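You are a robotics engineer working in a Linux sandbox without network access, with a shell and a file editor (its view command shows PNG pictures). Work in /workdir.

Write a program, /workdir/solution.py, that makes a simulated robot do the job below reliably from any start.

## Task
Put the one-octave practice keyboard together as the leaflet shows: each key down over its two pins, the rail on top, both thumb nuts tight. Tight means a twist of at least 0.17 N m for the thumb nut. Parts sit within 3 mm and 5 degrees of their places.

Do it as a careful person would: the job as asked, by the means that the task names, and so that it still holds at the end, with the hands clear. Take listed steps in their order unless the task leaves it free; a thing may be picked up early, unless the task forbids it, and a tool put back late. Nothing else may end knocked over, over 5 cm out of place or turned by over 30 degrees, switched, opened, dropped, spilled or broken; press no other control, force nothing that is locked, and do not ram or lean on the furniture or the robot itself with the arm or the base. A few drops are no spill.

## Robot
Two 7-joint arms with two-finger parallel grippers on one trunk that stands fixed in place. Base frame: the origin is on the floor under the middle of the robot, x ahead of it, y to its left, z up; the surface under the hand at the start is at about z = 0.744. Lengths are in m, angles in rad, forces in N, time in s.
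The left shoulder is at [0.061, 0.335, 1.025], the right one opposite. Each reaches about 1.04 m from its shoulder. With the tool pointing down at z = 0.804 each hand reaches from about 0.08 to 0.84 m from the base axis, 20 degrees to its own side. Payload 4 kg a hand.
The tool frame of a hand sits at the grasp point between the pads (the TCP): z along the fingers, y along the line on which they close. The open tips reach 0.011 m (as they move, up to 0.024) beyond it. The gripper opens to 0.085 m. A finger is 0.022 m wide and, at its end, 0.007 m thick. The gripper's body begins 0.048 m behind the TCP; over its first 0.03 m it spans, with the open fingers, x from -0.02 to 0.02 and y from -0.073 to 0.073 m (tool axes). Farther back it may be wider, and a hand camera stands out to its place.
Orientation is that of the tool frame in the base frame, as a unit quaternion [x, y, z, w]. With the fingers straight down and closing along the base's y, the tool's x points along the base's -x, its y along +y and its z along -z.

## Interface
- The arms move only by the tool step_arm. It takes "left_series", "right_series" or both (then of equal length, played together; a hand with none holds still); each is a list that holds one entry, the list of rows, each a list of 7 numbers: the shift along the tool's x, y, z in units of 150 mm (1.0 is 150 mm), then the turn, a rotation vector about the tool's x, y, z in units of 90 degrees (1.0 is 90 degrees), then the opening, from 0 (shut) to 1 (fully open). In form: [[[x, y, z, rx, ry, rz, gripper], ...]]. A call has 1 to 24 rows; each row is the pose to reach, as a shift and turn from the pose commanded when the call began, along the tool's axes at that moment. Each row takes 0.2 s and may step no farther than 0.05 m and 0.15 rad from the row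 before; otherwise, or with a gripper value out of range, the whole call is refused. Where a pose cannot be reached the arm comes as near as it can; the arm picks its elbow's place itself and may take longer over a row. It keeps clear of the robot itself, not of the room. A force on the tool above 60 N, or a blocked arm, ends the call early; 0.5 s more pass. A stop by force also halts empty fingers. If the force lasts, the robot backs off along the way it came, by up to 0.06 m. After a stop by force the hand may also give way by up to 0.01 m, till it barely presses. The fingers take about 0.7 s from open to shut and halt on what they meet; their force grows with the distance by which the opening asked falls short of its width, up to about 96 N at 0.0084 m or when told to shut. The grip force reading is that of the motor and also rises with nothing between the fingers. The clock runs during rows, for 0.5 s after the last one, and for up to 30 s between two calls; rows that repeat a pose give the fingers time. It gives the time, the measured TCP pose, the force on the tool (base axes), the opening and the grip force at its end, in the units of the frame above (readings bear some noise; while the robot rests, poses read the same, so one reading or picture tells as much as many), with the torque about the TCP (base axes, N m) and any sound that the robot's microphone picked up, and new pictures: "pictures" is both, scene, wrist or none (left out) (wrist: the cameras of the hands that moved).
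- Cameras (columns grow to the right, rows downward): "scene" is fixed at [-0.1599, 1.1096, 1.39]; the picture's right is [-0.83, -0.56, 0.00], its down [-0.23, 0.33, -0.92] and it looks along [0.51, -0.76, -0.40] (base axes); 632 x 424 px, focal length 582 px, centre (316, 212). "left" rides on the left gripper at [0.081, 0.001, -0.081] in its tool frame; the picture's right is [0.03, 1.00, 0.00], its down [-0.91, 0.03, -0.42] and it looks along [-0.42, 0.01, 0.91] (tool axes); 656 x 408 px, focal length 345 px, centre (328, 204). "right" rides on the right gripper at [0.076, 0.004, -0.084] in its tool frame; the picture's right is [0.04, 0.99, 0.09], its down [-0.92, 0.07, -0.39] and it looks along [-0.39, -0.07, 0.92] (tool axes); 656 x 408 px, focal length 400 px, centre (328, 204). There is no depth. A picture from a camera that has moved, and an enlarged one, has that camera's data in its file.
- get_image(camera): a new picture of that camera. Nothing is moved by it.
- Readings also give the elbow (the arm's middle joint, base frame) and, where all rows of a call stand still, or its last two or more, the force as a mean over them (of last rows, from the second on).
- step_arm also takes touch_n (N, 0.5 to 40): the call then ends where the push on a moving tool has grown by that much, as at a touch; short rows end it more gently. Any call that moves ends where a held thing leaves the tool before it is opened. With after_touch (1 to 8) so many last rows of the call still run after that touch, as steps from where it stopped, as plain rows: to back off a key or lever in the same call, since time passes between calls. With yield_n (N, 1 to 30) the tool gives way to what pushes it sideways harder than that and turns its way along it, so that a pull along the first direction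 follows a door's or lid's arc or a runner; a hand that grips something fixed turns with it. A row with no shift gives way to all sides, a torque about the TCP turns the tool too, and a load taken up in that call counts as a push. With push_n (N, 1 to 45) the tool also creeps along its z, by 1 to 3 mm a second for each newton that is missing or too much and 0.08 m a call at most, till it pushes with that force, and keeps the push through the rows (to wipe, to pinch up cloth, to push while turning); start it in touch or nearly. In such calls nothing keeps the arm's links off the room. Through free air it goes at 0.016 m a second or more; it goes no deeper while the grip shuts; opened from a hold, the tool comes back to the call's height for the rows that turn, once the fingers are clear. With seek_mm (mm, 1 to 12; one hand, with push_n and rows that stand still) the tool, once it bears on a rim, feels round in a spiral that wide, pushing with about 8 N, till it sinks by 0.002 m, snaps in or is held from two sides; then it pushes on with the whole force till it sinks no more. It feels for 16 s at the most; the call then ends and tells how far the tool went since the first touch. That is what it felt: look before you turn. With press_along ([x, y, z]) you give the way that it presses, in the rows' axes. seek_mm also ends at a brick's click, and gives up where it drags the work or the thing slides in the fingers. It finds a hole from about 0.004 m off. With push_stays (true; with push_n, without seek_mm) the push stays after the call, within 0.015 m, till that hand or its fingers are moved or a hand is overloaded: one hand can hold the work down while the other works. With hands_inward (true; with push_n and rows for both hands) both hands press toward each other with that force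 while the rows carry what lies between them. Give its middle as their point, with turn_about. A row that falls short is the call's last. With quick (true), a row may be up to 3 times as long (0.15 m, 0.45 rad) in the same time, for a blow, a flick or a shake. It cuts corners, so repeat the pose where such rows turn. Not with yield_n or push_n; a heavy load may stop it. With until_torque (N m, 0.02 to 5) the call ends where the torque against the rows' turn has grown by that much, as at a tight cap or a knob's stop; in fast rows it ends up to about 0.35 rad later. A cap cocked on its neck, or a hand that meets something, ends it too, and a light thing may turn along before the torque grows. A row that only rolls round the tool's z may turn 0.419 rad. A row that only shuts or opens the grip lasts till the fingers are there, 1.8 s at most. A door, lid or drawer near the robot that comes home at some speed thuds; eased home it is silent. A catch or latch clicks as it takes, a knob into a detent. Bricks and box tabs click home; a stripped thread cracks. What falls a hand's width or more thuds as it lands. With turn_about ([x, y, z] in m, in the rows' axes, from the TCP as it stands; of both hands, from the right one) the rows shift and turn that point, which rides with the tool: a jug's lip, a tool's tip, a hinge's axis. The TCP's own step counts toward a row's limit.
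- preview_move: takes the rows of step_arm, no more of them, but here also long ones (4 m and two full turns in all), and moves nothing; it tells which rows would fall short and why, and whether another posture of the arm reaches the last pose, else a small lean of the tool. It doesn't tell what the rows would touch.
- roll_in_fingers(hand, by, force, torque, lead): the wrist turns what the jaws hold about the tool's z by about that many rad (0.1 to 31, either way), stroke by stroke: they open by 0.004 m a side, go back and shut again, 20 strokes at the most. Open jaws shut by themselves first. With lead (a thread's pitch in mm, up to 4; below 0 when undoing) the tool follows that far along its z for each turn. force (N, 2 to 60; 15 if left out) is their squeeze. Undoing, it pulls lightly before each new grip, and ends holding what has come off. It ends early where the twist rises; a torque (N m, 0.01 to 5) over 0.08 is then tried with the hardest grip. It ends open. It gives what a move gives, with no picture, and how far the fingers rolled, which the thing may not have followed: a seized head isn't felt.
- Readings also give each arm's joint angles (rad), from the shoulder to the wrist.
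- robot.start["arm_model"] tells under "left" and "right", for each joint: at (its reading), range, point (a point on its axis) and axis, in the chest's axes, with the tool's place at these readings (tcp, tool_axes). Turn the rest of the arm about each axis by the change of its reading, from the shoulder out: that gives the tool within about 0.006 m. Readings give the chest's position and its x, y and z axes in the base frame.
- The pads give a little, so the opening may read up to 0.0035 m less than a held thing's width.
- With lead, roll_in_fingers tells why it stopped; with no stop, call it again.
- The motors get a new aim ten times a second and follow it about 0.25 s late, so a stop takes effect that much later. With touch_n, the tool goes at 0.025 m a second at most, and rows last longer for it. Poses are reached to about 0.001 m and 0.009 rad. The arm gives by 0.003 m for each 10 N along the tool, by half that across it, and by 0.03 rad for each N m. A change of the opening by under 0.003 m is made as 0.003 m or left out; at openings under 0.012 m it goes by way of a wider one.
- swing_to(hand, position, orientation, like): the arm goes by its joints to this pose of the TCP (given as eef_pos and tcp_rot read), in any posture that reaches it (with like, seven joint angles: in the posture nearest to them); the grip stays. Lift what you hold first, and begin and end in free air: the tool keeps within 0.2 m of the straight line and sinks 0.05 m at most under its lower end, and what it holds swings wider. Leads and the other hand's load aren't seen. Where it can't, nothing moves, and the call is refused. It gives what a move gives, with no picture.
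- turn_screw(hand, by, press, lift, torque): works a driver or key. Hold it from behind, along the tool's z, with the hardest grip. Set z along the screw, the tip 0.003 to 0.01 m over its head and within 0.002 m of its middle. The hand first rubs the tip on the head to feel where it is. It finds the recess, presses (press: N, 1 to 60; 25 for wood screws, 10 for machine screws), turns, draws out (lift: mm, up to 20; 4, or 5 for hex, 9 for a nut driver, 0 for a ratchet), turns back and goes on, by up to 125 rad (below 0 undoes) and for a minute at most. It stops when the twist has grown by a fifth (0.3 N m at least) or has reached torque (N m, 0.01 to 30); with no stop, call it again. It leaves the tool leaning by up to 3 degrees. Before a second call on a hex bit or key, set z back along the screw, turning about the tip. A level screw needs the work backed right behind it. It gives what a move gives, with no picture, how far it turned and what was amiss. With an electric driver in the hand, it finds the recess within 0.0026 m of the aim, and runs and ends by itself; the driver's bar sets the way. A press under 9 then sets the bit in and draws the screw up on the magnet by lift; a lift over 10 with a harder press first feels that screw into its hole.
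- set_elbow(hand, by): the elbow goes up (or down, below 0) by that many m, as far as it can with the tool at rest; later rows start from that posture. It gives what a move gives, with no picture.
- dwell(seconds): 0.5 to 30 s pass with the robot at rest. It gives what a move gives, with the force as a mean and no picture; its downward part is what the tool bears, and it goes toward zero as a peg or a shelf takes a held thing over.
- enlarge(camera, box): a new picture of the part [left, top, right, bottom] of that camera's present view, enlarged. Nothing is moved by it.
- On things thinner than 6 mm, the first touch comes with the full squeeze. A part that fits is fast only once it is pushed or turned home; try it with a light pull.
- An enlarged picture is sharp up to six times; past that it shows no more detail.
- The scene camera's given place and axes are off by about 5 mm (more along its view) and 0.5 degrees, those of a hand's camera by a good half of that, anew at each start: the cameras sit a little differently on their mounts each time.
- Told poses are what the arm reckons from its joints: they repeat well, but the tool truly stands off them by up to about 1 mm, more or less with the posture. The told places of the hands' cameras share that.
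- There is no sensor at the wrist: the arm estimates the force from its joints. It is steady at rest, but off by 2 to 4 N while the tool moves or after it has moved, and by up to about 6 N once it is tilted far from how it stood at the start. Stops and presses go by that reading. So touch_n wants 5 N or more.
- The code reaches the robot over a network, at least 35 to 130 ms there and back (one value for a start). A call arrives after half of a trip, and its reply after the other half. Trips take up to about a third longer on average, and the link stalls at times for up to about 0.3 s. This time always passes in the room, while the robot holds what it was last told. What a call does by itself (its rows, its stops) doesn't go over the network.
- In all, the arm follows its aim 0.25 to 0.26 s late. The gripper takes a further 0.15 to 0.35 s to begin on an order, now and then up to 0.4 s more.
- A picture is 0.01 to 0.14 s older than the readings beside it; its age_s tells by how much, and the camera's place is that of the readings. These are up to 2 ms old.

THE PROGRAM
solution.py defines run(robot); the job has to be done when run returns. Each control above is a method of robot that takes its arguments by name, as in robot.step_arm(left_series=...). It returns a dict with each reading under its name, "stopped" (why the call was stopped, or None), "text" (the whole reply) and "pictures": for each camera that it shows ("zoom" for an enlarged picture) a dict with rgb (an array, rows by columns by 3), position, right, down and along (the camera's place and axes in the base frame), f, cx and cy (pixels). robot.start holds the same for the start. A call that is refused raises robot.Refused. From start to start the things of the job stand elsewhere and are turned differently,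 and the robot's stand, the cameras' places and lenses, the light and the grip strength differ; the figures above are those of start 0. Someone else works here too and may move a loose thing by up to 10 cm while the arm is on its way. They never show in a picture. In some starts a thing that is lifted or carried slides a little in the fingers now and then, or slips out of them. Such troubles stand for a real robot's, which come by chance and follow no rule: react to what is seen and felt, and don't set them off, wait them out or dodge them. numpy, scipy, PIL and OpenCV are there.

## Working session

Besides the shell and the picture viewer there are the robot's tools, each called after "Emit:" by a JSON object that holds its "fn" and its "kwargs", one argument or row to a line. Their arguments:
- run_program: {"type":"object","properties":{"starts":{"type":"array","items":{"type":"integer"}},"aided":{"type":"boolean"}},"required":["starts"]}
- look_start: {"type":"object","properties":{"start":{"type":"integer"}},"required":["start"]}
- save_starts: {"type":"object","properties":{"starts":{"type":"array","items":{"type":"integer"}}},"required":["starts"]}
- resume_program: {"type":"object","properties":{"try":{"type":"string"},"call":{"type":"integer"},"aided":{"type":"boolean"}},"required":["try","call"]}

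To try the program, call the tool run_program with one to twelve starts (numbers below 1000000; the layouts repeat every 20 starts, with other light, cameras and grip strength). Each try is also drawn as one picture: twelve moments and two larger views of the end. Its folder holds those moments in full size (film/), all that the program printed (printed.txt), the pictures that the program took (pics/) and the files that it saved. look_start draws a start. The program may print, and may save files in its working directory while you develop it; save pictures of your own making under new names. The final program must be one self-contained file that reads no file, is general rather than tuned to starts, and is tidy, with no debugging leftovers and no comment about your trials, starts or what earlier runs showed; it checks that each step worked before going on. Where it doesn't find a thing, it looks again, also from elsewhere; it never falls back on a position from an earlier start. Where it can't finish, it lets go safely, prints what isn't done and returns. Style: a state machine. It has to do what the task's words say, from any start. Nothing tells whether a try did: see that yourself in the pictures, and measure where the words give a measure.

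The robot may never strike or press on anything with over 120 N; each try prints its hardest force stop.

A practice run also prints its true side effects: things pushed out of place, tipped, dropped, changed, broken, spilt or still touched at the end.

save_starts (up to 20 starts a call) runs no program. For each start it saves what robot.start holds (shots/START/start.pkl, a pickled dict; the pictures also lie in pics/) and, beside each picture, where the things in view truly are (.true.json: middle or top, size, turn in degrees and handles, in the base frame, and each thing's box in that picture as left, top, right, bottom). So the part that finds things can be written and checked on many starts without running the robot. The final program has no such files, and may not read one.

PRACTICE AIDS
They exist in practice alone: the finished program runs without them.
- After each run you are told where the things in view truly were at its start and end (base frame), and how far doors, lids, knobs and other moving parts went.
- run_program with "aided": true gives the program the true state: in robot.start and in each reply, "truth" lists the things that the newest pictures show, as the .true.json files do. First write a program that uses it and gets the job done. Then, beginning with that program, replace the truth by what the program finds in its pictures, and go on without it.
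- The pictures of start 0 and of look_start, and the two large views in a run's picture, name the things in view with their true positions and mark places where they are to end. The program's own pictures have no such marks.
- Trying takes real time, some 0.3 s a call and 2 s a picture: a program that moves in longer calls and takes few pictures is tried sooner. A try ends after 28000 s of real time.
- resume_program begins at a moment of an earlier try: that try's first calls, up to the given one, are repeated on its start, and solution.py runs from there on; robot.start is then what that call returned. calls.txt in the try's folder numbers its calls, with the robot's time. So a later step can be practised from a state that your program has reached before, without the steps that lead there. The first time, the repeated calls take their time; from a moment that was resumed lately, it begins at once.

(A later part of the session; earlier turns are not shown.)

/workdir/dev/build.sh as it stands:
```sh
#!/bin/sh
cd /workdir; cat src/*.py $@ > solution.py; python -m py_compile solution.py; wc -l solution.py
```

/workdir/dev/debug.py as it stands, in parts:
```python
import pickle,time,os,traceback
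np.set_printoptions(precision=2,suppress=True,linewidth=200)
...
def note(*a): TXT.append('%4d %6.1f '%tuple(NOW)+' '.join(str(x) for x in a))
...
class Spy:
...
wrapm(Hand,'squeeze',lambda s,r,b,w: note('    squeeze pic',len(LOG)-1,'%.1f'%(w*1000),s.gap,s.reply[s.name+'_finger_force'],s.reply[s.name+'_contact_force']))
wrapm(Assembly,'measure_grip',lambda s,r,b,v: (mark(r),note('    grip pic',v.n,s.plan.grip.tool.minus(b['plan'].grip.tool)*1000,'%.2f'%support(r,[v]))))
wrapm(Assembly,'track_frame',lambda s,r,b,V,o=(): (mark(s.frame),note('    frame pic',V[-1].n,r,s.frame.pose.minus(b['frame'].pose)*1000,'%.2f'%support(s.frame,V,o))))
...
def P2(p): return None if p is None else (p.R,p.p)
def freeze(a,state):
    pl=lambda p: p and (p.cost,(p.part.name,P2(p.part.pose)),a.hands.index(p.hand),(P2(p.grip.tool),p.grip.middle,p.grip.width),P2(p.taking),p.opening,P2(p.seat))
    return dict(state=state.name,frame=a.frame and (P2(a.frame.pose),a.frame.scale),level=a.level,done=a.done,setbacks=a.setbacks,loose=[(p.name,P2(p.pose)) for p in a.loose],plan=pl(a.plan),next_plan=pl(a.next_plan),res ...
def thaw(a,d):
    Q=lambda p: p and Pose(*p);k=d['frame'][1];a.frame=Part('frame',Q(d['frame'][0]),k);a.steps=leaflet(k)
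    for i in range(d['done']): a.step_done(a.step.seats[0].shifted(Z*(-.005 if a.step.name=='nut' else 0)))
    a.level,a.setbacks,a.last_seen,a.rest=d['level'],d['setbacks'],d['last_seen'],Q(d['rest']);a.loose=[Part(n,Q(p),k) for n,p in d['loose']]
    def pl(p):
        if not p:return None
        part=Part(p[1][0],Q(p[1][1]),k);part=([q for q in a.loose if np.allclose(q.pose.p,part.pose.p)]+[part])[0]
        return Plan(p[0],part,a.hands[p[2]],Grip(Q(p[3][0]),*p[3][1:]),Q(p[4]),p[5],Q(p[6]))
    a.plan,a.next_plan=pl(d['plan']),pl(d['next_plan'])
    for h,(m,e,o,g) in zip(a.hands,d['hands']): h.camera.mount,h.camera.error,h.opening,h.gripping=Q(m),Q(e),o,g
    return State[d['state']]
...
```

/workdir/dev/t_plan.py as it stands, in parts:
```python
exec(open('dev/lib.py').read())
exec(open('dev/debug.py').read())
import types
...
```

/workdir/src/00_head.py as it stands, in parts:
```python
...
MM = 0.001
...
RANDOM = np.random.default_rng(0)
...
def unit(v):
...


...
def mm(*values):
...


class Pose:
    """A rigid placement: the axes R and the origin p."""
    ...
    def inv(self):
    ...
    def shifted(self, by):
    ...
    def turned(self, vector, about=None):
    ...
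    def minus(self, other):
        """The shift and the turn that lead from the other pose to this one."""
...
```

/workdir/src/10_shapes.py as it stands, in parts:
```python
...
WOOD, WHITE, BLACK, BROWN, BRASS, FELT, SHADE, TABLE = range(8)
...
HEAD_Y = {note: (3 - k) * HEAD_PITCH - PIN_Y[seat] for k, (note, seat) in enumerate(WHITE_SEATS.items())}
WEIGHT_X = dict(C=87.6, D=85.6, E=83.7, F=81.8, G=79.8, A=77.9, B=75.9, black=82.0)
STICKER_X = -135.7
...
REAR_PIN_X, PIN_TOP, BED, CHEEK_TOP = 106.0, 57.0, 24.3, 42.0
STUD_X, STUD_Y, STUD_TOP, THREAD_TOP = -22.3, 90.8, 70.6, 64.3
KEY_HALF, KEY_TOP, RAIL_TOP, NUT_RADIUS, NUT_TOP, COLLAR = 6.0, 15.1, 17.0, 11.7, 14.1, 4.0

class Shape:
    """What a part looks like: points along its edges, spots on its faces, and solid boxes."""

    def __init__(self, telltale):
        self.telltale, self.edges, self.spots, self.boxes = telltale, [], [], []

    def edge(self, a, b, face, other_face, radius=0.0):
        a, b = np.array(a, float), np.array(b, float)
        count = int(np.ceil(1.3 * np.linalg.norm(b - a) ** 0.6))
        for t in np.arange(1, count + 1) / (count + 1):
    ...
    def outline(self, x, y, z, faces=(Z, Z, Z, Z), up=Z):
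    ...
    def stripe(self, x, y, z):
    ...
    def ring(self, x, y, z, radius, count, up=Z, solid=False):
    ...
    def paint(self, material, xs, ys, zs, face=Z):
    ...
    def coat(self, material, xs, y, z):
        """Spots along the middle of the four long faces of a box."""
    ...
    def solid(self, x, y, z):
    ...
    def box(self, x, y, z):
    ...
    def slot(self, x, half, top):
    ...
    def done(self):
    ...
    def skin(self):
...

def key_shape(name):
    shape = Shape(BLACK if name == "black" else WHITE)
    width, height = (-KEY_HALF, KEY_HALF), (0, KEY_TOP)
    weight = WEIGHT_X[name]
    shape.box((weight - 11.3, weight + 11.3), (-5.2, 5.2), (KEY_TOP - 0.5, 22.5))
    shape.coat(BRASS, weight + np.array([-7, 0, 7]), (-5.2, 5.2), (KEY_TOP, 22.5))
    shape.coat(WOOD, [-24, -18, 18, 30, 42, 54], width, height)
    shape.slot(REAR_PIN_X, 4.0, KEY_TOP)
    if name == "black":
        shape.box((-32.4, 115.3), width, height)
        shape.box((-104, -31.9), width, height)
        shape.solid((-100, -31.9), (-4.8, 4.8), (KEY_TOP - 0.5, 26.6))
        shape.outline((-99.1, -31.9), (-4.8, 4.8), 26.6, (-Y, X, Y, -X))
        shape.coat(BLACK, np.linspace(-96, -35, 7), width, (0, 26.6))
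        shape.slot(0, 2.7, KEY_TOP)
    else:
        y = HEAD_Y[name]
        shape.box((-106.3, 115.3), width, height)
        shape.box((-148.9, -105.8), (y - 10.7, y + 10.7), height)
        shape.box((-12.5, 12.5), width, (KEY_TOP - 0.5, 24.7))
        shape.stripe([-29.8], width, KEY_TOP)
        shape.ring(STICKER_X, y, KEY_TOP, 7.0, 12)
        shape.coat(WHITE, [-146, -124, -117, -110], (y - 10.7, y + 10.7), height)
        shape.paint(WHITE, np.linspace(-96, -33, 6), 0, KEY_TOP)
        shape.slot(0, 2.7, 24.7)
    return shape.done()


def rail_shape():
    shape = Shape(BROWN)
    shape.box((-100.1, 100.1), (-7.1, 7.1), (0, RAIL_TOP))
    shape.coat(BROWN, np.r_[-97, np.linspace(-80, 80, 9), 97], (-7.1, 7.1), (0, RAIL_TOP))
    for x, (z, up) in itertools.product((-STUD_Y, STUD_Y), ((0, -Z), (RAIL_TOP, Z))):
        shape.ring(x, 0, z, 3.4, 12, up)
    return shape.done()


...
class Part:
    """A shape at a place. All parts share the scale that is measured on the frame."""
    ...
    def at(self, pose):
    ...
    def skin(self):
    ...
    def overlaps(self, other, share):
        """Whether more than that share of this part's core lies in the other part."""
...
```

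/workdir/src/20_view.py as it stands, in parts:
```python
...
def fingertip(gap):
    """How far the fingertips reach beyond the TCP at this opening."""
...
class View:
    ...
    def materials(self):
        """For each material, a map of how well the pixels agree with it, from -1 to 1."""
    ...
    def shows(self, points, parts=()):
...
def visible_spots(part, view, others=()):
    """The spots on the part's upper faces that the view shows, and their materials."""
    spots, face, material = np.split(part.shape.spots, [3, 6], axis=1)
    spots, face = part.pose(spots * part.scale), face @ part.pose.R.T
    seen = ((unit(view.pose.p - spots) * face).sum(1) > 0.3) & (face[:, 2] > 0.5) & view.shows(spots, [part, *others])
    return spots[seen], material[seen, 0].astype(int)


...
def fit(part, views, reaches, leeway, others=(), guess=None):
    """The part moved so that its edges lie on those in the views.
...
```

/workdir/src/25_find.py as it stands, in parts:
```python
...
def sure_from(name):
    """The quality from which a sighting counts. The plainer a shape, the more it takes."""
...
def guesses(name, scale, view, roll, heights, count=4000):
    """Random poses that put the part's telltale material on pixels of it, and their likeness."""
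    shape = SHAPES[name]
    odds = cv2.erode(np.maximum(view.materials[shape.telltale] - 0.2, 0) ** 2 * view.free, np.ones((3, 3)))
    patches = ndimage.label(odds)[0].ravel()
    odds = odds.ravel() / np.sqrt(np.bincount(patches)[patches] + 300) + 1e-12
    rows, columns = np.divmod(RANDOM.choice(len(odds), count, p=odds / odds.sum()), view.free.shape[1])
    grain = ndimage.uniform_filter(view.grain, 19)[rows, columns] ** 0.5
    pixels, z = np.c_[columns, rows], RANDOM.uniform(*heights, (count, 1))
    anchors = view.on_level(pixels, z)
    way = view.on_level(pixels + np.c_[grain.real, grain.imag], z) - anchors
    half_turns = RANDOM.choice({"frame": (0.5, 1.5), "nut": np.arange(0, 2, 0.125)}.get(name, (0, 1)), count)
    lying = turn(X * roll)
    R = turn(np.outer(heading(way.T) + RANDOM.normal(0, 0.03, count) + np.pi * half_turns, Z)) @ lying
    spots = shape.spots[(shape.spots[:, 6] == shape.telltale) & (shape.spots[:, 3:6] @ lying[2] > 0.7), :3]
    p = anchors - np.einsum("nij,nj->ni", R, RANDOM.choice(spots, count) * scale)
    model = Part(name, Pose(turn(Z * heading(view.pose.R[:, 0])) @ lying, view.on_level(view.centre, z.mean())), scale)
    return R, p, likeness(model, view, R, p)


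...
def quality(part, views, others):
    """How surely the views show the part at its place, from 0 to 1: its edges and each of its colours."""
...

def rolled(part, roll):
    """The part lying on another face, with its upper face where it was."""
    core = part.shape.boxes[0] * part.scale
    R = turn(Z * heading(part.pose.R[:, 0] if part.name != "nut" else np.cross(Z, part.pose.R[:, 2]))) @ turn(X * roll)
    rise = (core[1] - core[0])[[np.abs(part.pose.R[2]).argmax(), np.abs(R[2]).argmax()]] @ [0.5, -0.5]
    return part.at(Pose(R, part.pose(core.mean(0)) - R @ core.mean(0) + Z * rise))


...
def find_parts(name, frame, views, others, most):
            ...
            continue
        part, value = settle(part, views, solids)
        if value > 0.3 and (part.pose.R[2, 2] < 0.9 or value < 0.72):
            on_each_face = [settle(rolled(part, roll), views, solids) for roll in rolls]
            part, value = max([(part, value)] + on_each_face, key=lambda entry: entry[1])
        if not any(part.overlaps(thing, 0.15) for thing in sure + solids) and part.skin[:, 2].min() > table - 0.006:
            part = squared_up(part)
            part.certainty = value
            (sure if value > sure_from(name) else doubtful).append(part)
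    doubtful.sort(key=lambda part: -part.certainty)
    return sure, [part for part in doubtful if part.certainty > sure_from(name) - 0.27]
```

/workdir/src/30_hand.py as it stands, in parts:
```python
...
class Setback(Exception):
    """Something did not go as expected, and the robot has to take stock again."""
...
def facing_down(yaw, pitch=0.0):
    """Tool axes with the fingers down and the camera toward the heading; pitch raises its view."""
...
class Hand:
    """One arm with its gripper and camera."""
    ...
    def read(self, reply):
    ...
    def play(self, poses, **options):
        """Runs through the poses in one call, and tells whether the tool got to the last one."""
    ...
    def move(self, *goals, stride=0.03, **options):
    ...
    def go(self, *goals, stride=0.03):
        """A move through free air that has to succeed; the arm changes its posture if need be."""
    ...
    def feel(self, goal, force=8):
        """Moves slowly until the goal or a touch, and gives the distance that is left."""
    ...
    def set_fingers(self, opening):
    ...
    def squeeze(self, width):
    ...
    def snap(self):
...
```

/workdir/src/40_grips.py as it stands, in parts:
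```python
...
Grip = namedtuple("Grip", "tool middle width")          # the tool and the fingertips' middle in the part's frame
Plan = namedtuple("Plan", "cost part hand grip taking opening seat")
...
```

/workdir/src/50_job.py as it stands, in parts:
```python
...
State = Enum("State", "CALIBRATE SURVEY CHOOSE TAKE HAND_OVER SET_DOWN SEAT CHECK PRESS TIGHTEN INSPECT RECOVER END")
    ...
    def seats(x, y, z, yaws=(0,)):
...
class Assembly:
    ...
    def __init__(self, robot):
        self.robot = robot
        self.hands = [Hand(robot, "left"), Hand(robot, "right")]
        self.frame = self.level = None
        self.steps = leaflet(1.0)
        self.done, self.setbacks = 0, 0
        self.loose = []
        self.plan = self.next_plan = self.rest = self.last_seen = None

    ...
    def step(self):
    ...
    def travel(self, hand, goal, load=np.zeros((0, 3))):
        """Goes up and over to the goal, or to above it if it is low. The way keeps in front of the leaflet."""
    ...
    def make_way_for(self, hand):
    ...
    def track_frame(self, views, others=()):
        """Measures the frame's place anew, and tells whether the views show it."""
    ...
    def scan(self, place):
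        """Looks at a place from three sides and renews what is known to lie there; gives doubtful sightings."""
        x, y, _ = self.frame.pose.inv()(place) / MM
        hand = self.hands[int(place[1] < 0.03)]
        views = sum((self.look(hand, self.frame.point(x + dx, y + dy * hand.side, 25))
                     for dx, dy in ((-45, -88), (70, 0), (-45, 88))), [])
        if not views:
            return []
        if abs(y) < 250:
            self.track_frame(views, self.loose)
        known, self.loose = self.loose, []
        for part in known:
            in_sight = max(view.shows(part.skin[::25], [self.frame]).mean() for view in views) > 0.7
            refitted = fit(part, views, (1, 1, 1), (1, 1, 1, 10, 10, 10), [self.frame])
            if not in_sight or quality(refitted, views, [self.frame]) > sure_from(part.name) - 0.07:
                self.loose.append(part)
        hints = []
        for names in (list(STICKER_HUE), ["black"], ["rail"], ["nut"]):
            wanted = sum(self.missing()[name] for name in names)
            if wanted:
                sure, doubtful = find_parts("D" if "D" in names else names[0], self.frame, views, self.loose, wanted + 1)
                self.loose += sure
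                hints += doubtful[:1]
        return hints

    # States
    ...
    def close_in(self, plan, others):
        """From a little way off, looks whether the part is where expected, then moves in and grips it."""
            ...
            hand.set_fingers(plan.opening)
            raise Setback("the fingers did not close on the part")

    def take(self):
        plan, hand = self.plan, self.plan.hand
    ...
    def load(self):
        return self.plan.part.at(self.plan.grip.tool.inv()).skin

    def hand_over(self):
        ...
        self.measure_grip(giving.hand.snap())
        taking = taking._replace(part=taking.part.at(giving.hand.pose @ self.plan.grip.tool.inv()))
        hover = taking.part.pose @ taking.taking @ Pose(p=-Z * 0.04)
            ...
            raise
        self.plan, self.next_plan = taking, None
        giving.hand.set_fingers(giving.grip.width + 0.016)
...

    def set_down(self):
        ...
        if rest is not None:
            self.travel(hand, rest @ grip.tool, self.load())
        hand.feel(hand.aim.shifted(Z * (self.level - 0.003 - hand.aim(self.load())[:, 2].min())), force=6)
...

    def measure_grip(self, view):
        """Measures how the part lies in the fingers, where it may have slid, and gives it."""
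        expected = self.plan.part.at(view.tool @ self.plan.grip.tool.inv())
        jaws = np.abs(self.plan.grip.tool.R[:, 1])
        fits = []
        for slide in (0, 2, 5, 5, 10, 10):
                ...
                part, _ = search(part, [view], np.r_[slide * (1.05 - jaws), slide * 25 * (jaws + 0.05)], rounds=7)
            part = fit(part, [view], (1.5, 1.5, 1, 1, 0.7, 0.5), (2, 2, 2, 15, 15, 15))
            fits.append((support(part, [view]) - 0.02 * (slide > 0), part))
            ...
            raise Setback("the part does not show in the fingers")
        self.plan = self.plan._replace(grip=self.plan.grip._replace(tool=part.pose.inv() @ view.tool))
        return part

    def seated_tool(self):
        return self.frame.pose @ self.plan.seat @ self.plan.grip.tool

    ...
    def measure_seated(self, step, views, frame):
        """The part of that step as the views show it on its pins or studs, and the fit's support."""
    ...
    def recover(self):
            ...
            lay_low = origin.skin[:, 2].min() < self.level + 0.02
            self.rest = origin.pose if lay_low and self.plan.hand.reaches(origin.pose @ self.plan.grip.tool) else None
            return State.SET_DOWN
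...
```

View /workdir/pics/b.png

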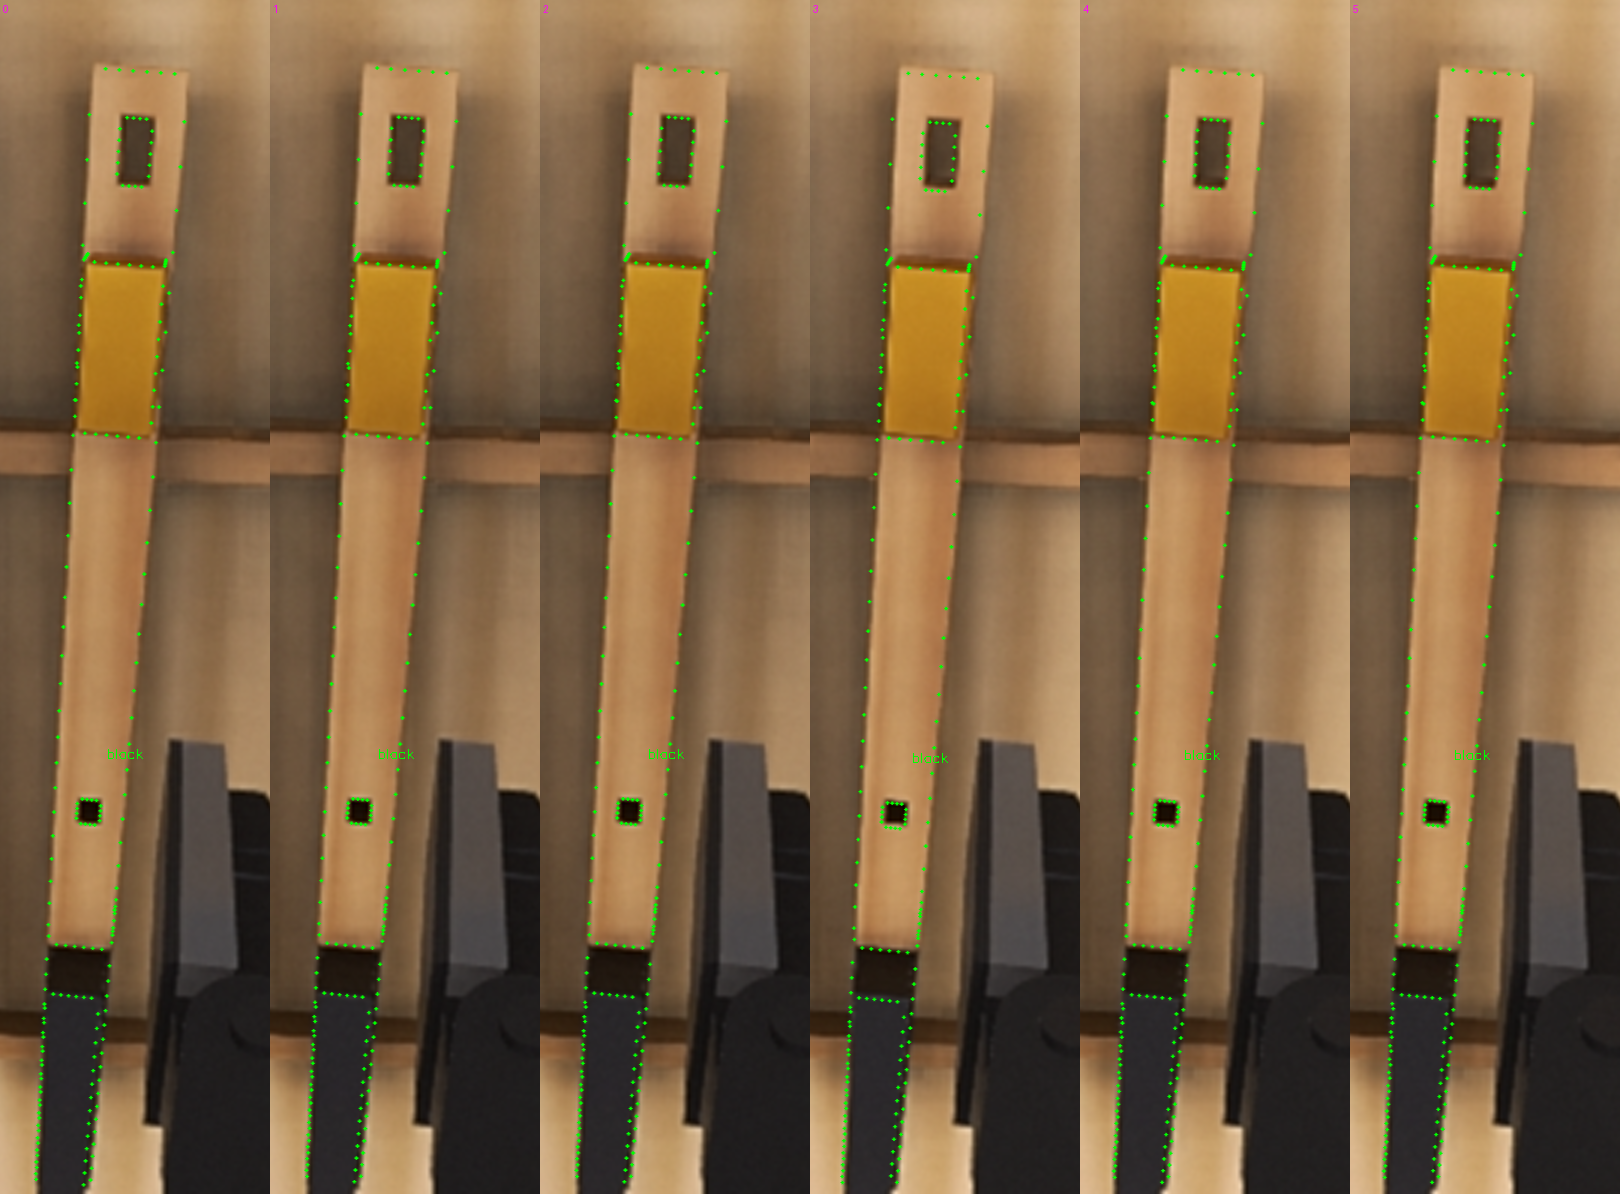

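View /workdir/pics/a.png

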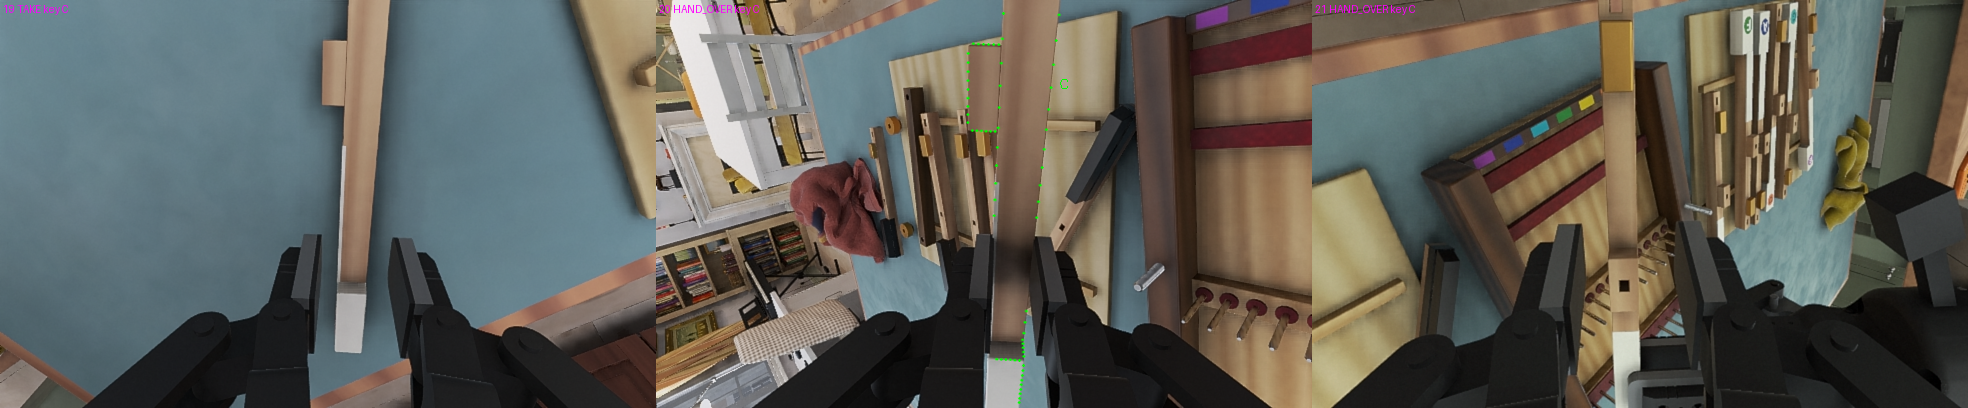

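```bash
cd /workdir && cat > dev/exp5.py <<'E'
np.set_printoptions(precision=4,suppress=True,linewidth=200)
def run(robot):
    h=Hand(robot,'right');h.opening=.0231;base=h.pose
    def P(t): print(t,(h.pose.minus(base)*1000).round(1),h.gap,h.reply['right_finger_force'],h.reply['right_contact_force'],(h.reply.get('stopped') or '')[:60])
    def pic(n): cv2.imwrite(n+'.png',robot.enlarge(camera='right',box=[230,220,430,400])['pictures']['zoom']['rgb'][...,::-1])
    print(base.p);P('start')
    h.set_fingers(.0056);P('sq');pic('z1')
    h.aim=base;h.set_fingers(.0231);P('open');pic('z0')
    for dz in(0,0,1,2,3,4,5,-1,-2):
        for o in(.0056,0):
            h.move(base.shifted(Z*dz*MM));b=h.aim;h.set_fingers(o);P('dz%d o%.4f'%(dz,o))
            if dz==-1 and o: pic('z2')
            if not h.reply['stopped']:h.aim=b
            h.set_fingers(.0231)
E
dev/build.sh dev/exp5.py
```

```text
1446 solution.py
```

Emit:
{"fn": "resume_program", "kwargs": {
  "try": "016_start2",
  "call": 149
}}

```text
start 2: the program crashed; ended at 345 s after 0 calls; force stops 0; side effects: the hand isn't clear of keys rail; picture: runs/017_start2/film.png
truly, at the start (base frame, m): keyboard frame middle [0.521, 0.029, 0.781], turned -88.0 degrees; white key middle [0.554, 0.519, 0.758], turned 99.0 degrees; white key middle [0.433, 0.273, 0.774], turned 94.0 degrees; white key middle [0.477, 0.193, 0.774], turned -85.0 degrees; white key middle [0.467, 0.229, 0.774], turned -92.0 degrees; white key middle [0.466, 0.369, 0.774], turned -86.0 degrees; white key middle [0.466, 0.408, 0.774], turned -89.0 degrees; white key middle [0.467, 0.322, 0.774], turned -92.0 degrees; black key middle [0.465, -0.099, 0.754], turned 97.0 degrees; black key middle [0.503, -0.177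, 0.775], turned 97.0 degrees; black key middle [0.519, -0.354, 0.775], turned -75.0 degrees; black key middle [0.509, -0.253, 0.775], turned -85.0 degrees; black key middle [0.517, -0.313, 0.775], turned 100.0 degrees; key rail middle [0.526, -0.208, 0.768], turned 9.0 degrees; thumb nut middle [0.377, -0.416, 0.761], turned 14.0 degrees; thumb nut middle [0.632, -0.385, 0.761], turned 160.0 degrees
truly, at the end (base frame, m): keyboard frame middle [0.521, 0.029, 0.781], turned -88.0 degrees; white key middle [0.523, 0.097, 0.783], turned -88.0 degrees; white key middle [0.524, 0.074, 0.783], turned -88.0 degrees; white key middle [0.524, 0.052, 0.783], turned -88.0 degrees; white key middle [0.467, 0.229, 0.774], turned -92.0 degrees; white key middle [0.466, 0.369, 0.774], turned -86.0 degrees; white key middle [0.466, 0.408, 0.774], turned -89.0 degrees; white key middle [0.467, 0.322, 0.774], turned -92.0 degrees; black key middle [0.465, -0.099, 0.754], turned 97.0 degrees; black key middle [0.545, 0.089, 0.784], turned -88.0 degrees; black key middle [0.519, -0.354, 0.775], turned -75.0 degrees; black key middle [0.509, -0.253, 0.775], turned -85.0 degrees; black key middle [0.517, -0.313, 0.775], turned 100.0 degrees; key rail middle [0.526, -0.208, 0.768], turned 9.0 degrees; thumb nut middle [0.377, -0.416, 0.761], turned 14.0 degrees; black key board middle [0.492, -0.267, 0.753], turned -83.0 degrees
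Traceback (most recent call last):
  File "solution.py", line 1435, in run
    h=Hand(robot,'right');h.opening=.0231;base=h.pose
  File "solution.py", line 717, in __init__
    self.camera = Camera(self.pose.inv() @ told_pose(robot.start["pictures"][name]))
                                                     ~~~~~~~~~~~~~~~~~~~~~~~^^^^^^
KeyError: 'right'
```

```bash
cd /workdir && sed -i "s/^    h=Hand(robot,'right')/    robot.start['pictures']=robot.get_image(camera='right')['pictures'];h=Hand(robot,'right')/" dev/exp5.py && dev/build.sh dev/exp5.py
```

```text
1446 solution.py
```

Emit:
{"fn": "resume_program", "kwargs": {
  "try": "016_start2",
  "call": 149
}}

```text
start 2: the program ran to its end; ended at 429 s after 60 calls; force stops 0; side effects: the hand isn't clear of keys rail; picture: runs/018_start2/film.png
truly, at the start (base frame, m): keyboard frame middle [0.521, 0.029, 0.781], turned -88.0 degrees; white key middle [0.554, 0.519, 0.758], turned 99.0 degrees; white key middle [0.433, 0.273, 0.774], turned 94.0 degrees; white key middle [0.477, 0.193, 0.774], turned -85.0 degrees; white key middle [0.467, 0.229, 0.774], turned -92.0 degrees; white key middle [0.466, 0.369, 0.774], turned -86.0 degrees; white key middle [0.466, 0.408, 0.774], turned -89.0 degrees; white key middle [0.467, 0.322, 0.774], turned -92.0 degrees; black key middle [0.465, -0.099, 0.754], turned 97.0 degrees; black key middle [0.503, -0.177, 0.775], turned 97.0 degrees; black key middle [0.519, -0.354, 0.775], turned -75.0 degrees; black key middle [0.509, -0.253, 0.775], turned -85.0 degrees; black key middle [0.517, -0.313, 0.775], turned 100.0 degrees; key rail middle [0.526, -0.208, 0.768], turned 9.0 degrees; thumb nut middle [0.377, -0.416, 0.761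], turned 14.0 degrees; thumb nut middle [0.632, -0.385, 0.761], turned 160.0 degrees
truly, at the end (base frame, m): keyboard frame middle [0.521, 0.029, 0.781], turned -88.0 degrees; white key middle [0.523, 0.097, 0.783], turned -88.0 degrees; white key middle [0.524, 0.074, 0.783], turned -88.0 degrees; white key middle [0.524, 0.052, 0.783], turned -88.0 degrees; white key middle [0.467, 0.229, 0.774], turned -92.0 degrees; white key middle [0.466, 0.369, 0.774], turned -86.0 degrees; white key middle [0.466, 0.408, 0.774], turned -89.0 degrees; white key middle [0.467, 0.322, 0.774], turned -92.0 degrees; black key middle [0.465, -0.099, 0.754], turned 97.0 degrees; black key middle [0.545, 0.089, 0.784], turned -88.0 degrees; black key middle [0.519, -0.354, 0.775], turned -75.0 degrees; black key middle [0.508, -0.258, 0.767], turned 100.0 degrees; black key middle [0.517, -0.313, 0.775], turned 100.0 degrees; key rail middle [0.526, -0.208, 0.768], turned 9.0 degrees; thumb nut middle [0.377, -0.416, 0.761], turned 14.0 degrees; black key board middle [0.492, -0.267, 0.753], turned -83.0 degrees
[ 0.537  -0.2491  0.7969]
start [0. 0. 0. 0. 0. 0.] 0.0228 0.1 [-0.7, 0.0, -0.1] 
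sq [0.1 0.  0.2 0.  0.  0. ] 0.012 43.9 [-0.2, -0.3, -0.3] 
open [ 0.   0.   0.2 -0.1  2.  -0. ] 0.0228 0.0 [-0.5, -0.1, -1.0] 
dz0 o0.0056 [-0.1 -0.1  0.2 -0.1  2.  -0. ] 0.012 44.1 [-1.0, 1.0, -0.8] 
dz0 o0.0000 [-0.2 -0.1  0.2  2.4 -7.9  0.1] 0.012 74.6 [-0.5, 1.8, -0.7] 
dz0 o0.0056 [-0.2 -0.4  0.3 -0.1  2.1 10. ] 0.012 44.7 [0.2, -0.3, -0.3] 
dz0 o0.0000 [ 0.5  0.3  0.3  0.2 -4.   0. ] 0.012 74.0 [-1.2, -0.1, -0.2] 
dz1 o0.0056 [ 0.2  0.2  3.4  2.2 -3.9  0. ] 0.0025 1.1 [-1.1, 0.4, 4.1] 
dz1 o0.0000 [-0.3 -0.2  1.2 -0.1  2.  -0. ] 0.0 59.7 [-1.3, 0.3, -1.0] 
dz2 o0.0056 [ 0.  -0.2  2.2 -0.1  2.  -0. ] 0.0061 0.0 [-1.1, 1.5, -1.0] 
dz2 o0.0000 [-0.1 -0.2  2.2 -0.1  2.  -0. ] 0.0 59.7 [-1.0, 1.7, -0.9] 
dz3 o0.0056 [ 0.5  0.3  2.9 -0.1  2.  -0. ] 0.0061 0.1 [-1.5, 0.6, -0.4] 
dz3 o0.0000 [ 0.5  0.3  2.9 -0.1  2.  -0. ] 0.0 59.7 [-1.5, 0.5, -0.5] 
dz4 o0.0056 [-0.8 -0.3  4.1  2.4 -7.9  0.1] 0.0061 0.0 [0.0, 0.6, -0.4] 
dz4 o0.0000 [ 0.3  0.2  3.8 -0.1  2.  -0. ] 0.0 59.6 [-0.2, 0.7, -0.5] 
dz5 o0.0056 [-0.2  0.   4.8  0.   0.   0. ] 0.0061 0.0 [-0.9, 0.8, -0.7] 
dz5 o0.0000 [-0.2  0.   4.9  0.   0.   0. ] 0.0 60.1 [-0.8, 0.8, -0.7] 
dz-1 o0.0056 [ 0.2  0.   0.3  0.1 -2.   0. ] 0.0061 0.6 [-0.4, 2.3, 0.5] 
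dz-1 o0.0000 [ 0.3  0.  -0.1  2.1 -1.9  0. ] 0.0 59.8 [-0.3, 1.3, 1.7] 
dz-2 o0.0056 [-0.5 -0.2 -2.3  0.2 -4.   0. ] 0.0156 59.4 [-0.1, 1.3, 0.4] 
dz-2 o0.0000 [ 0.3  0.  -2.3  0.1 -2.   0. ] 0.0152 74.7 [-0.5, 1.4, 0.6]
```

```bash
cd /workdir
python - <<'E'
s=open('src/10_shapes.py').read()
a=s.index("def key_shape(name):");b=s.index("def rail_shape():")
s=s[:a]+'''def key_shape(name):
    shape = Shape(BLACK if name == "black" else WHITE)
    width, height, weight = (-KEY_HALF, KEY_HALF), (0, KEY_TOP), WEIGHT_X[name]
    if name == "black":
        cap = np.linspace(-96, -35, 7)
        shape.box((-104, 115.3), width, height)
        shape.solid((-100, -31.9), (-4.8, 4.8), (KEY_TOP - 0.5, 26.6))
        shape.outline((-99.1, -31.9), (-4.8, 4.8), 26.6, (-Y, X, Y, -X))
        shape.stripe([-31.9], width, KEY_TOP)
        shape.paint(BLACK, cap, 0, 26.6)
        shape.paint(WOOD, cap, 0, 0, -Z)
        for side in (-1, 1):
            shape.edge((-31.9, KEY_HALF * side, 0), (-31.9, KEY_HALF * side, KEY_TOP), Y * side, Y * side)
            shape.edge((-31.9, 4.8 * side, KEY_TOP), (-31.9, 4.8 * side, 26.6), X, Y * side)
            shape.paint(BLACK, cap, KEY_HALF * side, 9, Y * side)
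        shape.slot(0, 2.7, KEY_TOP)
    else:
        y, head = HEAD_Y[name], [-146, -124, -117, -110]
        shape.box((-106.3, 115.3), width, height)
        shape.box((-148.9, -105.8), (y - 10.7, y + 10.7), height)
        shape.box((-12.5, 12.5), width, (KEY_TOP - 0.5, 24.7))
        shape.stripe([-29.8], width, KEY_TOP)
        shape.ring(STICKER_X, y, KEY_TOP, 7.0, 12)
        shape.coat(WHITE, head, (y - 10.7, y + 10.7), height)
        shape.paint(WHITE, head, y + np.copysign(8.3, y), 0, -Z)
        shape.paint(WHITE, np.linspace(-96, -33, 6), 0, KEY_TOP)
        shape.slot(0, 2.7, 24.7)
    shape.box((weight - 11.3, weight + 11.3), (-5.2, 5.2), (KEY_TOP - 0.5, 22.5))
    shape.coat(BRASS, weight + np.array([-7, 0, 7]), (-5.2, 5.2), (KEY_TOP, 22.5))
    shape.coat(WOOD, [-24, -18, 18, 30, 42, 54], width, height)
    shape.slot(REAR_PIN_X, 4.0, KEY_TOP)
    return shape.done()


'''+s[b:]
s=s.replace("-22.3, 90.8, 70.6, 64.3","-22.5, 90.8, 70.6, 64.3").replace("11.7, 14.1, 4.0","11.7, 14.1, 4.5")
s=s.replace('points along its edges, spots on its faces, and solid boxes."""','points along its edges, spots on its faces, and solid boxes, the main one first."""')
open('src/10_shapes.py','w').write(s)

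s=open('src/20_view.py').read()
s=s.replace('''    """The spots on the part's upper faces that the view shows, and their materials."""''','''    """The part's spots that the view shows, and their materials. In the shade only black can be told."""''')
s=s.replace("""    seen = ((unit(view.pose.p - spots) * face).sum(1) > 0.3) & (face[:, 2] > 0.5) & view.shows(spots, [part, *others])
""","""    telling = (face[:, 2] > 0.5) | (material[:, 0] == BLACK)
    seen = telling & ((unit(view.pose.p - spots) * face).sum(1) > 0.25) & view.shows(spots, [part, *others])
""")
open('src/20_view.py','w').write(s)

s=open('src/25_find.py').read()
s=s.replace("""    spots = shape.spots[(shape.spots[:, 6] == shape.telltale) & (shape.spots[:, 3:6] @ lying[2] > 0.7), :3]
    p = anchors - np.einsum("nij,nj->ni", R, RANDOM.choice(spots, count) * scale)
""","""    spots = shape.spots[shape.spots[:, 6] == shape.telltale]
    upward = spots[:, 3:6] @ lying[2]
    p = anchors - np.einsum("nij,nj->ni", R, RANDOM.choice(spots[upward > upward.max() - 0.3, :3], count) * scale)
""")
s=s.replace("""def rolled(part, roll):""",'''def in_sight(part, views, frame):
    return max(view.shows(part.skin[::25], [frame]).mean() for view in views) > 0.7


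def rolled(part, roll):''')
s=s.replace("(sure if value > sure_from(name) else doubtful)","(sure if value > sure_from(name) and in_sight(part, views, frame) else doubtful)")
open('src/25_find.py','w').write(s)

s=open('src/50_job.py').read()
s=s.replace("""        known, self.loose = self.loose, []
        for part in known:
            in_sight = max(view.shows(part.skin[::25], [self.frame]).mean() for view in views) > 0.7
            refitted = fit(part, views, (1, 1, 1), (1, 1, 1, 10, 10, 10), [self.frame])
            if not in_sight or quality(refitted, views, [self.frame]) > sure_from(part.name) - 0.07:
                self.loose.append(part)
        hints = []
""","""        faint, hints = [], []
        for part in [part for part in self.loose if in_sight(part, views, self.frame)]:
            refitted = fit(part, views, (1, 1, 1), (1, 1, 1, 10, 10, 10), [self.frame])
            value = quality(refitted, views, [self.frame])
            if value < sure_from(part.name) or part.certainty < 0.8:
                self.loose.remove(part)
                faint += [part] * (value > sure_from(part.name) - 0.1)
""")
s=s.replace("""                hints += doubtful[:1]
""","""                hints += doubtful[:1]
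        self.loose += [part for part in faint if not any(part.overlaps(thing, 0.15) for thing in self.loose)]
""")
s=s.replace("faint += [part] * (value > sure_from(part.name) - 0.1)","if value > sure_from(part.name) - 0.1:\n                    faint.append(part)")
# held pose
s=s.replace("self.plan = self.next_plan = self.rest = self.last_seen = None","self.plan = self.next_plan = self.hold = self.rest = self.last_seen = None")
s=s.replace("""            raise Setback("the fingers did not close on the part")
""","""            raise Setback("the fingers did not close on the part")
        self.plan, self.hold = plan, plan.grip.tool
""")
s=s.replace("return self.plan.part.at(self.plan.grip.tool.inv()).skin","return self.plan.part.at(self.hold.inv()).skin")
s=s.replace("giving.hand.pose @ self.plan.grip.tool.inv()","giving.hand.pose @ self.hold.inv()")
s=s.replace("self.plan, self.next_plan = taking, None","self.next_plan = None")
s=s.replace("self.travel(hand, rest @ grip.tool, self.load())","self.travel(hand, rest @ self.hold, self.load())")
s=s.replace("origin.pose @ self.plan.grip.tool","origin.pose @ self.hold")
s=s.replace("return self.frame.pose @ self.plan.seat @ self.plan.grip.tool","return self.frame.pose @ self.plan.seat @ self.hold")
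s=s.replace("""        expected = self.plan.part.at(view.tool @ self.plan.grip.tool.inv())
        jaws = np.abs(self.plan.grip.tool.R[:, 1])
""","""        expected, as_gripped = self.plan.part.at(view.tool @ self.hold.inv()), view.tool @ self.plan.grip.tool.inv()
        jaws = np.abs(self.hold.R[:, 1])
        leeway = (0.4, 0.4, 0.4, 15, 15, 15) if expected.name == "nut" else (2, 2, 2, 20, 20, 20)
""")
s=s.replace("(1.5, 1.5, 1, 1, 0.7, 0.5), (2, 2, 2, 15, 15, 15))","(1.5, 1.5, 1, 1, 0.7, 0.5), leeway, guess=as_gripped)")
s=s.replace("self.plan = self.plan._replace(grip=self.plan.grip._replace(tool=part.pose.inv() @ view.tool))","self.hold = part.pose.inv() @ view.tool")
open('src/50_job.py','w').write(s)
s=open('dev/debug.py').read()
s=s.replace("s.plan.grip.tool.minus(b['plan'].grip.tool)*1000","s.hold.minus(s.plan.grip.tool)*1000")
s=s.replace("rest=P2(a.rest),","rest=P2(a.rest),hold=P2(a.hold),").replace("    a.plan,a.next_plan=pl(d['plan']),pl(d['next_plan'])\n","    a.plan,a.next_plan=pl(d['plan']),pl(d['next_plan']);a.hold=Q(d.get('hold')) or a.plan and a.plan.grip.tool\n    for p in a.loose:p.certainty=.85\n")
s=s.replace("import pickle,time,os,traceback","import pickle,time,os,traceback,warnings\nwarnings.filterwarnings('ignore','Gimbal')")
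open('dev/debug.py','w').write(s)
E
cat > dev/exp6.py <<'E'
RESUME=('016_start11',403)
def HOOK(a,state):
    frame,stud=a.frame,a.step.seats[0];hand=a.hands[0];k=frame.scale;width=2*NUT_RADIUS*MM*k
    grip=Pose(facing_down(0),Z*((COLLAR+1.5)*MM*k+fingertip(width)))
    a.make_way_for(hand);hand.opening=width+.011
    def look():
        a.travel(hand,a.frame.pose@stud@grip);v=hand.snap();a.track_frame([v],[Part('nut',a.frame.pose@stud,k)]);n,_=a.measure_seated(a.step,[v],a.frame);return n
    def P(t): note(t,hand.pose.minus(a.frame.pose@stud@grip)*1000,hand.reply[hand.name+'_contact_force'],hand.gap)
    def grab():
        n=look();tool=Pose(a.frame.pose.R,n.pose.p)@grip;hand.go(tool.shifted(Z*.02));hand.feel(tool);hand.squeeze(width);P('grabbed');return tool
    t=grab()
    hand.play([t]*6,push_n=4);P('push4')
    hand.play([hand.aim]*6,push_n=8);P('push8')
    t=hand.aim;hand.play([t.turned(-Z*x) for x in(.2,.4,.6,.4,.2,0,-.2,0,0)],push_n=8);P('turn')
    hand.set_fingers(width+.011)
    for hand in a.hands:
        a.make_way_for(hand);hand.opening=width+.011
        t=grab();a.plan=Plan(0,Part('nut',a.frame.pose@stud,k),hand,Grip(grip,0,width),grip,0,stud);a.hold=grip
        a.travel(hand,hand.aim,a.load())
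        for up in (None,.012):
            if up: hand.go(a.seated_tool().shifted(Z*up))
            v=hand.snap();a.track_frame([v],[a.measure_grip(v)])
        s=a.seated_tool();note('seated-grab',s.minus(t)*1000)
        for dx,dy in [(x,0) for x in(0,-.5,-1,-1.5,-2,-2.5,.5,1,1.5,2)]+[(-.5,y) for y in(-1.5,-1,-.5,.5,1,1.5)]:
            g=s.shifted(mm(dx,dy,0));hand.go(g.shifted(Z*.012));hand.feel(g,force=6)
            note('TRY',dx,dy,hand.pose.minus(s)[:3]*1000,hand.reply[hand.name+'_contact_force'],bool(hand.reply['stopped']))
            hand.go(Pose(hand.aim.R,[*hand.aim.p[:2],s.p[2]+.012]),stride=.01)
        hand.go(s.shifted(Z*.012));v=hand.snap();a.track_frame([v],[a.measure_grip(v)])
        for dx in(-.5,.5,-1.5):
            g=a.seated_tool().shifted(mm(dx,0,0));hand.go(g.shifted(Z*.012))
            if hand.feel(g,force=6)<.002:break
        hand.set_fingers(width+.011);look()
    return State.END
E
dev/build.sh dev/debug.py dev/exp6.py; (timeout 1500 python dev/t_plan.py > pics/t_plan.txt 2>&1 &)
```

```text
1553 solution.py
```

Emit:
{"fn": "resume_program", "kwargs": {
  "try": "016_start11",
  "call": 403
}}

```text
start 11: the program ran to its end; ended at 1177 s after 156 calls; force stops 0; side effects: the hand isn't clear of keys nut0; picture: runs/019_start11/film.png
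truly, at the start (base frame, m): keyboard frame middle [0.413, 0.108, 0.769], turned -87.0 degrees; white key middle [0.404, 0.487, 0.761], turned 96.0 degrees; white key middle [0.398, 0.35, 0.761], turned 93.0 degrees; white key middle [0.391, 0.526, 0.761], turned 96.0 degrees; white key middle [0.394, 0.314, 0.761], turned -87.0 degrees; white key middle [0.386, 0.426, 0.761], turned -86.0 degrees; white key middle [0.414, 0.388, 0.761], turned 96.0 degrees; white key middle [0.407, 0.255, 0.761], turned 91.0 degrees; black key middle [0.432, -0.073, 0.762], turned -87.0 degrees; black key middle [0.424, -0.116, 0.762], turned 93.0 degrees; black key middle [0.42, -0.16, 0.762], turned -90.0 degrees; black key middle [0.448, -0.191, 0.762], turned 92.0 degrees; black key middle [0.444, -0.233, 0.762], turned -93.0 degrees; key rail middle [0.412, -0.284, 0.757], turned 2.0 degrees; thumb nut middle [0.439, -0.434, 0.74], turned -56.0 degrees; thumb nut middle [0.528, -0.321, 0.747], turned 50.0 degrees
truly, at the end (base frame, m): keyboard frame middle [0.411, 0.106, 0.769], turned -87.0 degrees; white key middle [0.412, 0.176, 0.771], turned -87.0 degrees; white key middle [0.413, 0.153, 0.771], turned -87.0 degrees; white key middle [0.413, 0.129, 0.771], turned -87.0 degrees; white key middle [0.415, 0.107, 0.771], turned -87.0 degrees; white key middle [0.416, 0.083, 0.771], turned -87.0 degrees; white key middle [0.418, 0.06, 0.771], turned -87.0 degrees; white key middle [0.419, 0.037, 0.771], turned -87.0 degrees; black key middle [0.442, 0.047, 0.763], turned 93.0 degrees; black key middle [0.438, 0.14, 0.772], turned -87.0 degrees; black key middle [0.441, 0.073, 0.772], turned -87.0 degrees; black key middle [0.439, 0.1, 0.772], turned -87.0 degrees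; black key middle [0.435, 0.168, 0.772], turned -87.0 degrees; key rail middle [0.41, 0.106, 0.79], turned -87.0 degrees; thumb nut middle [0.404, 0.199, 0.811], turned -65.0 degrees; white key board middle [0.396, 0.396, 0.74], turned -87.0 degrees
DONE 14 pics 11 real 357 cpu 2
```

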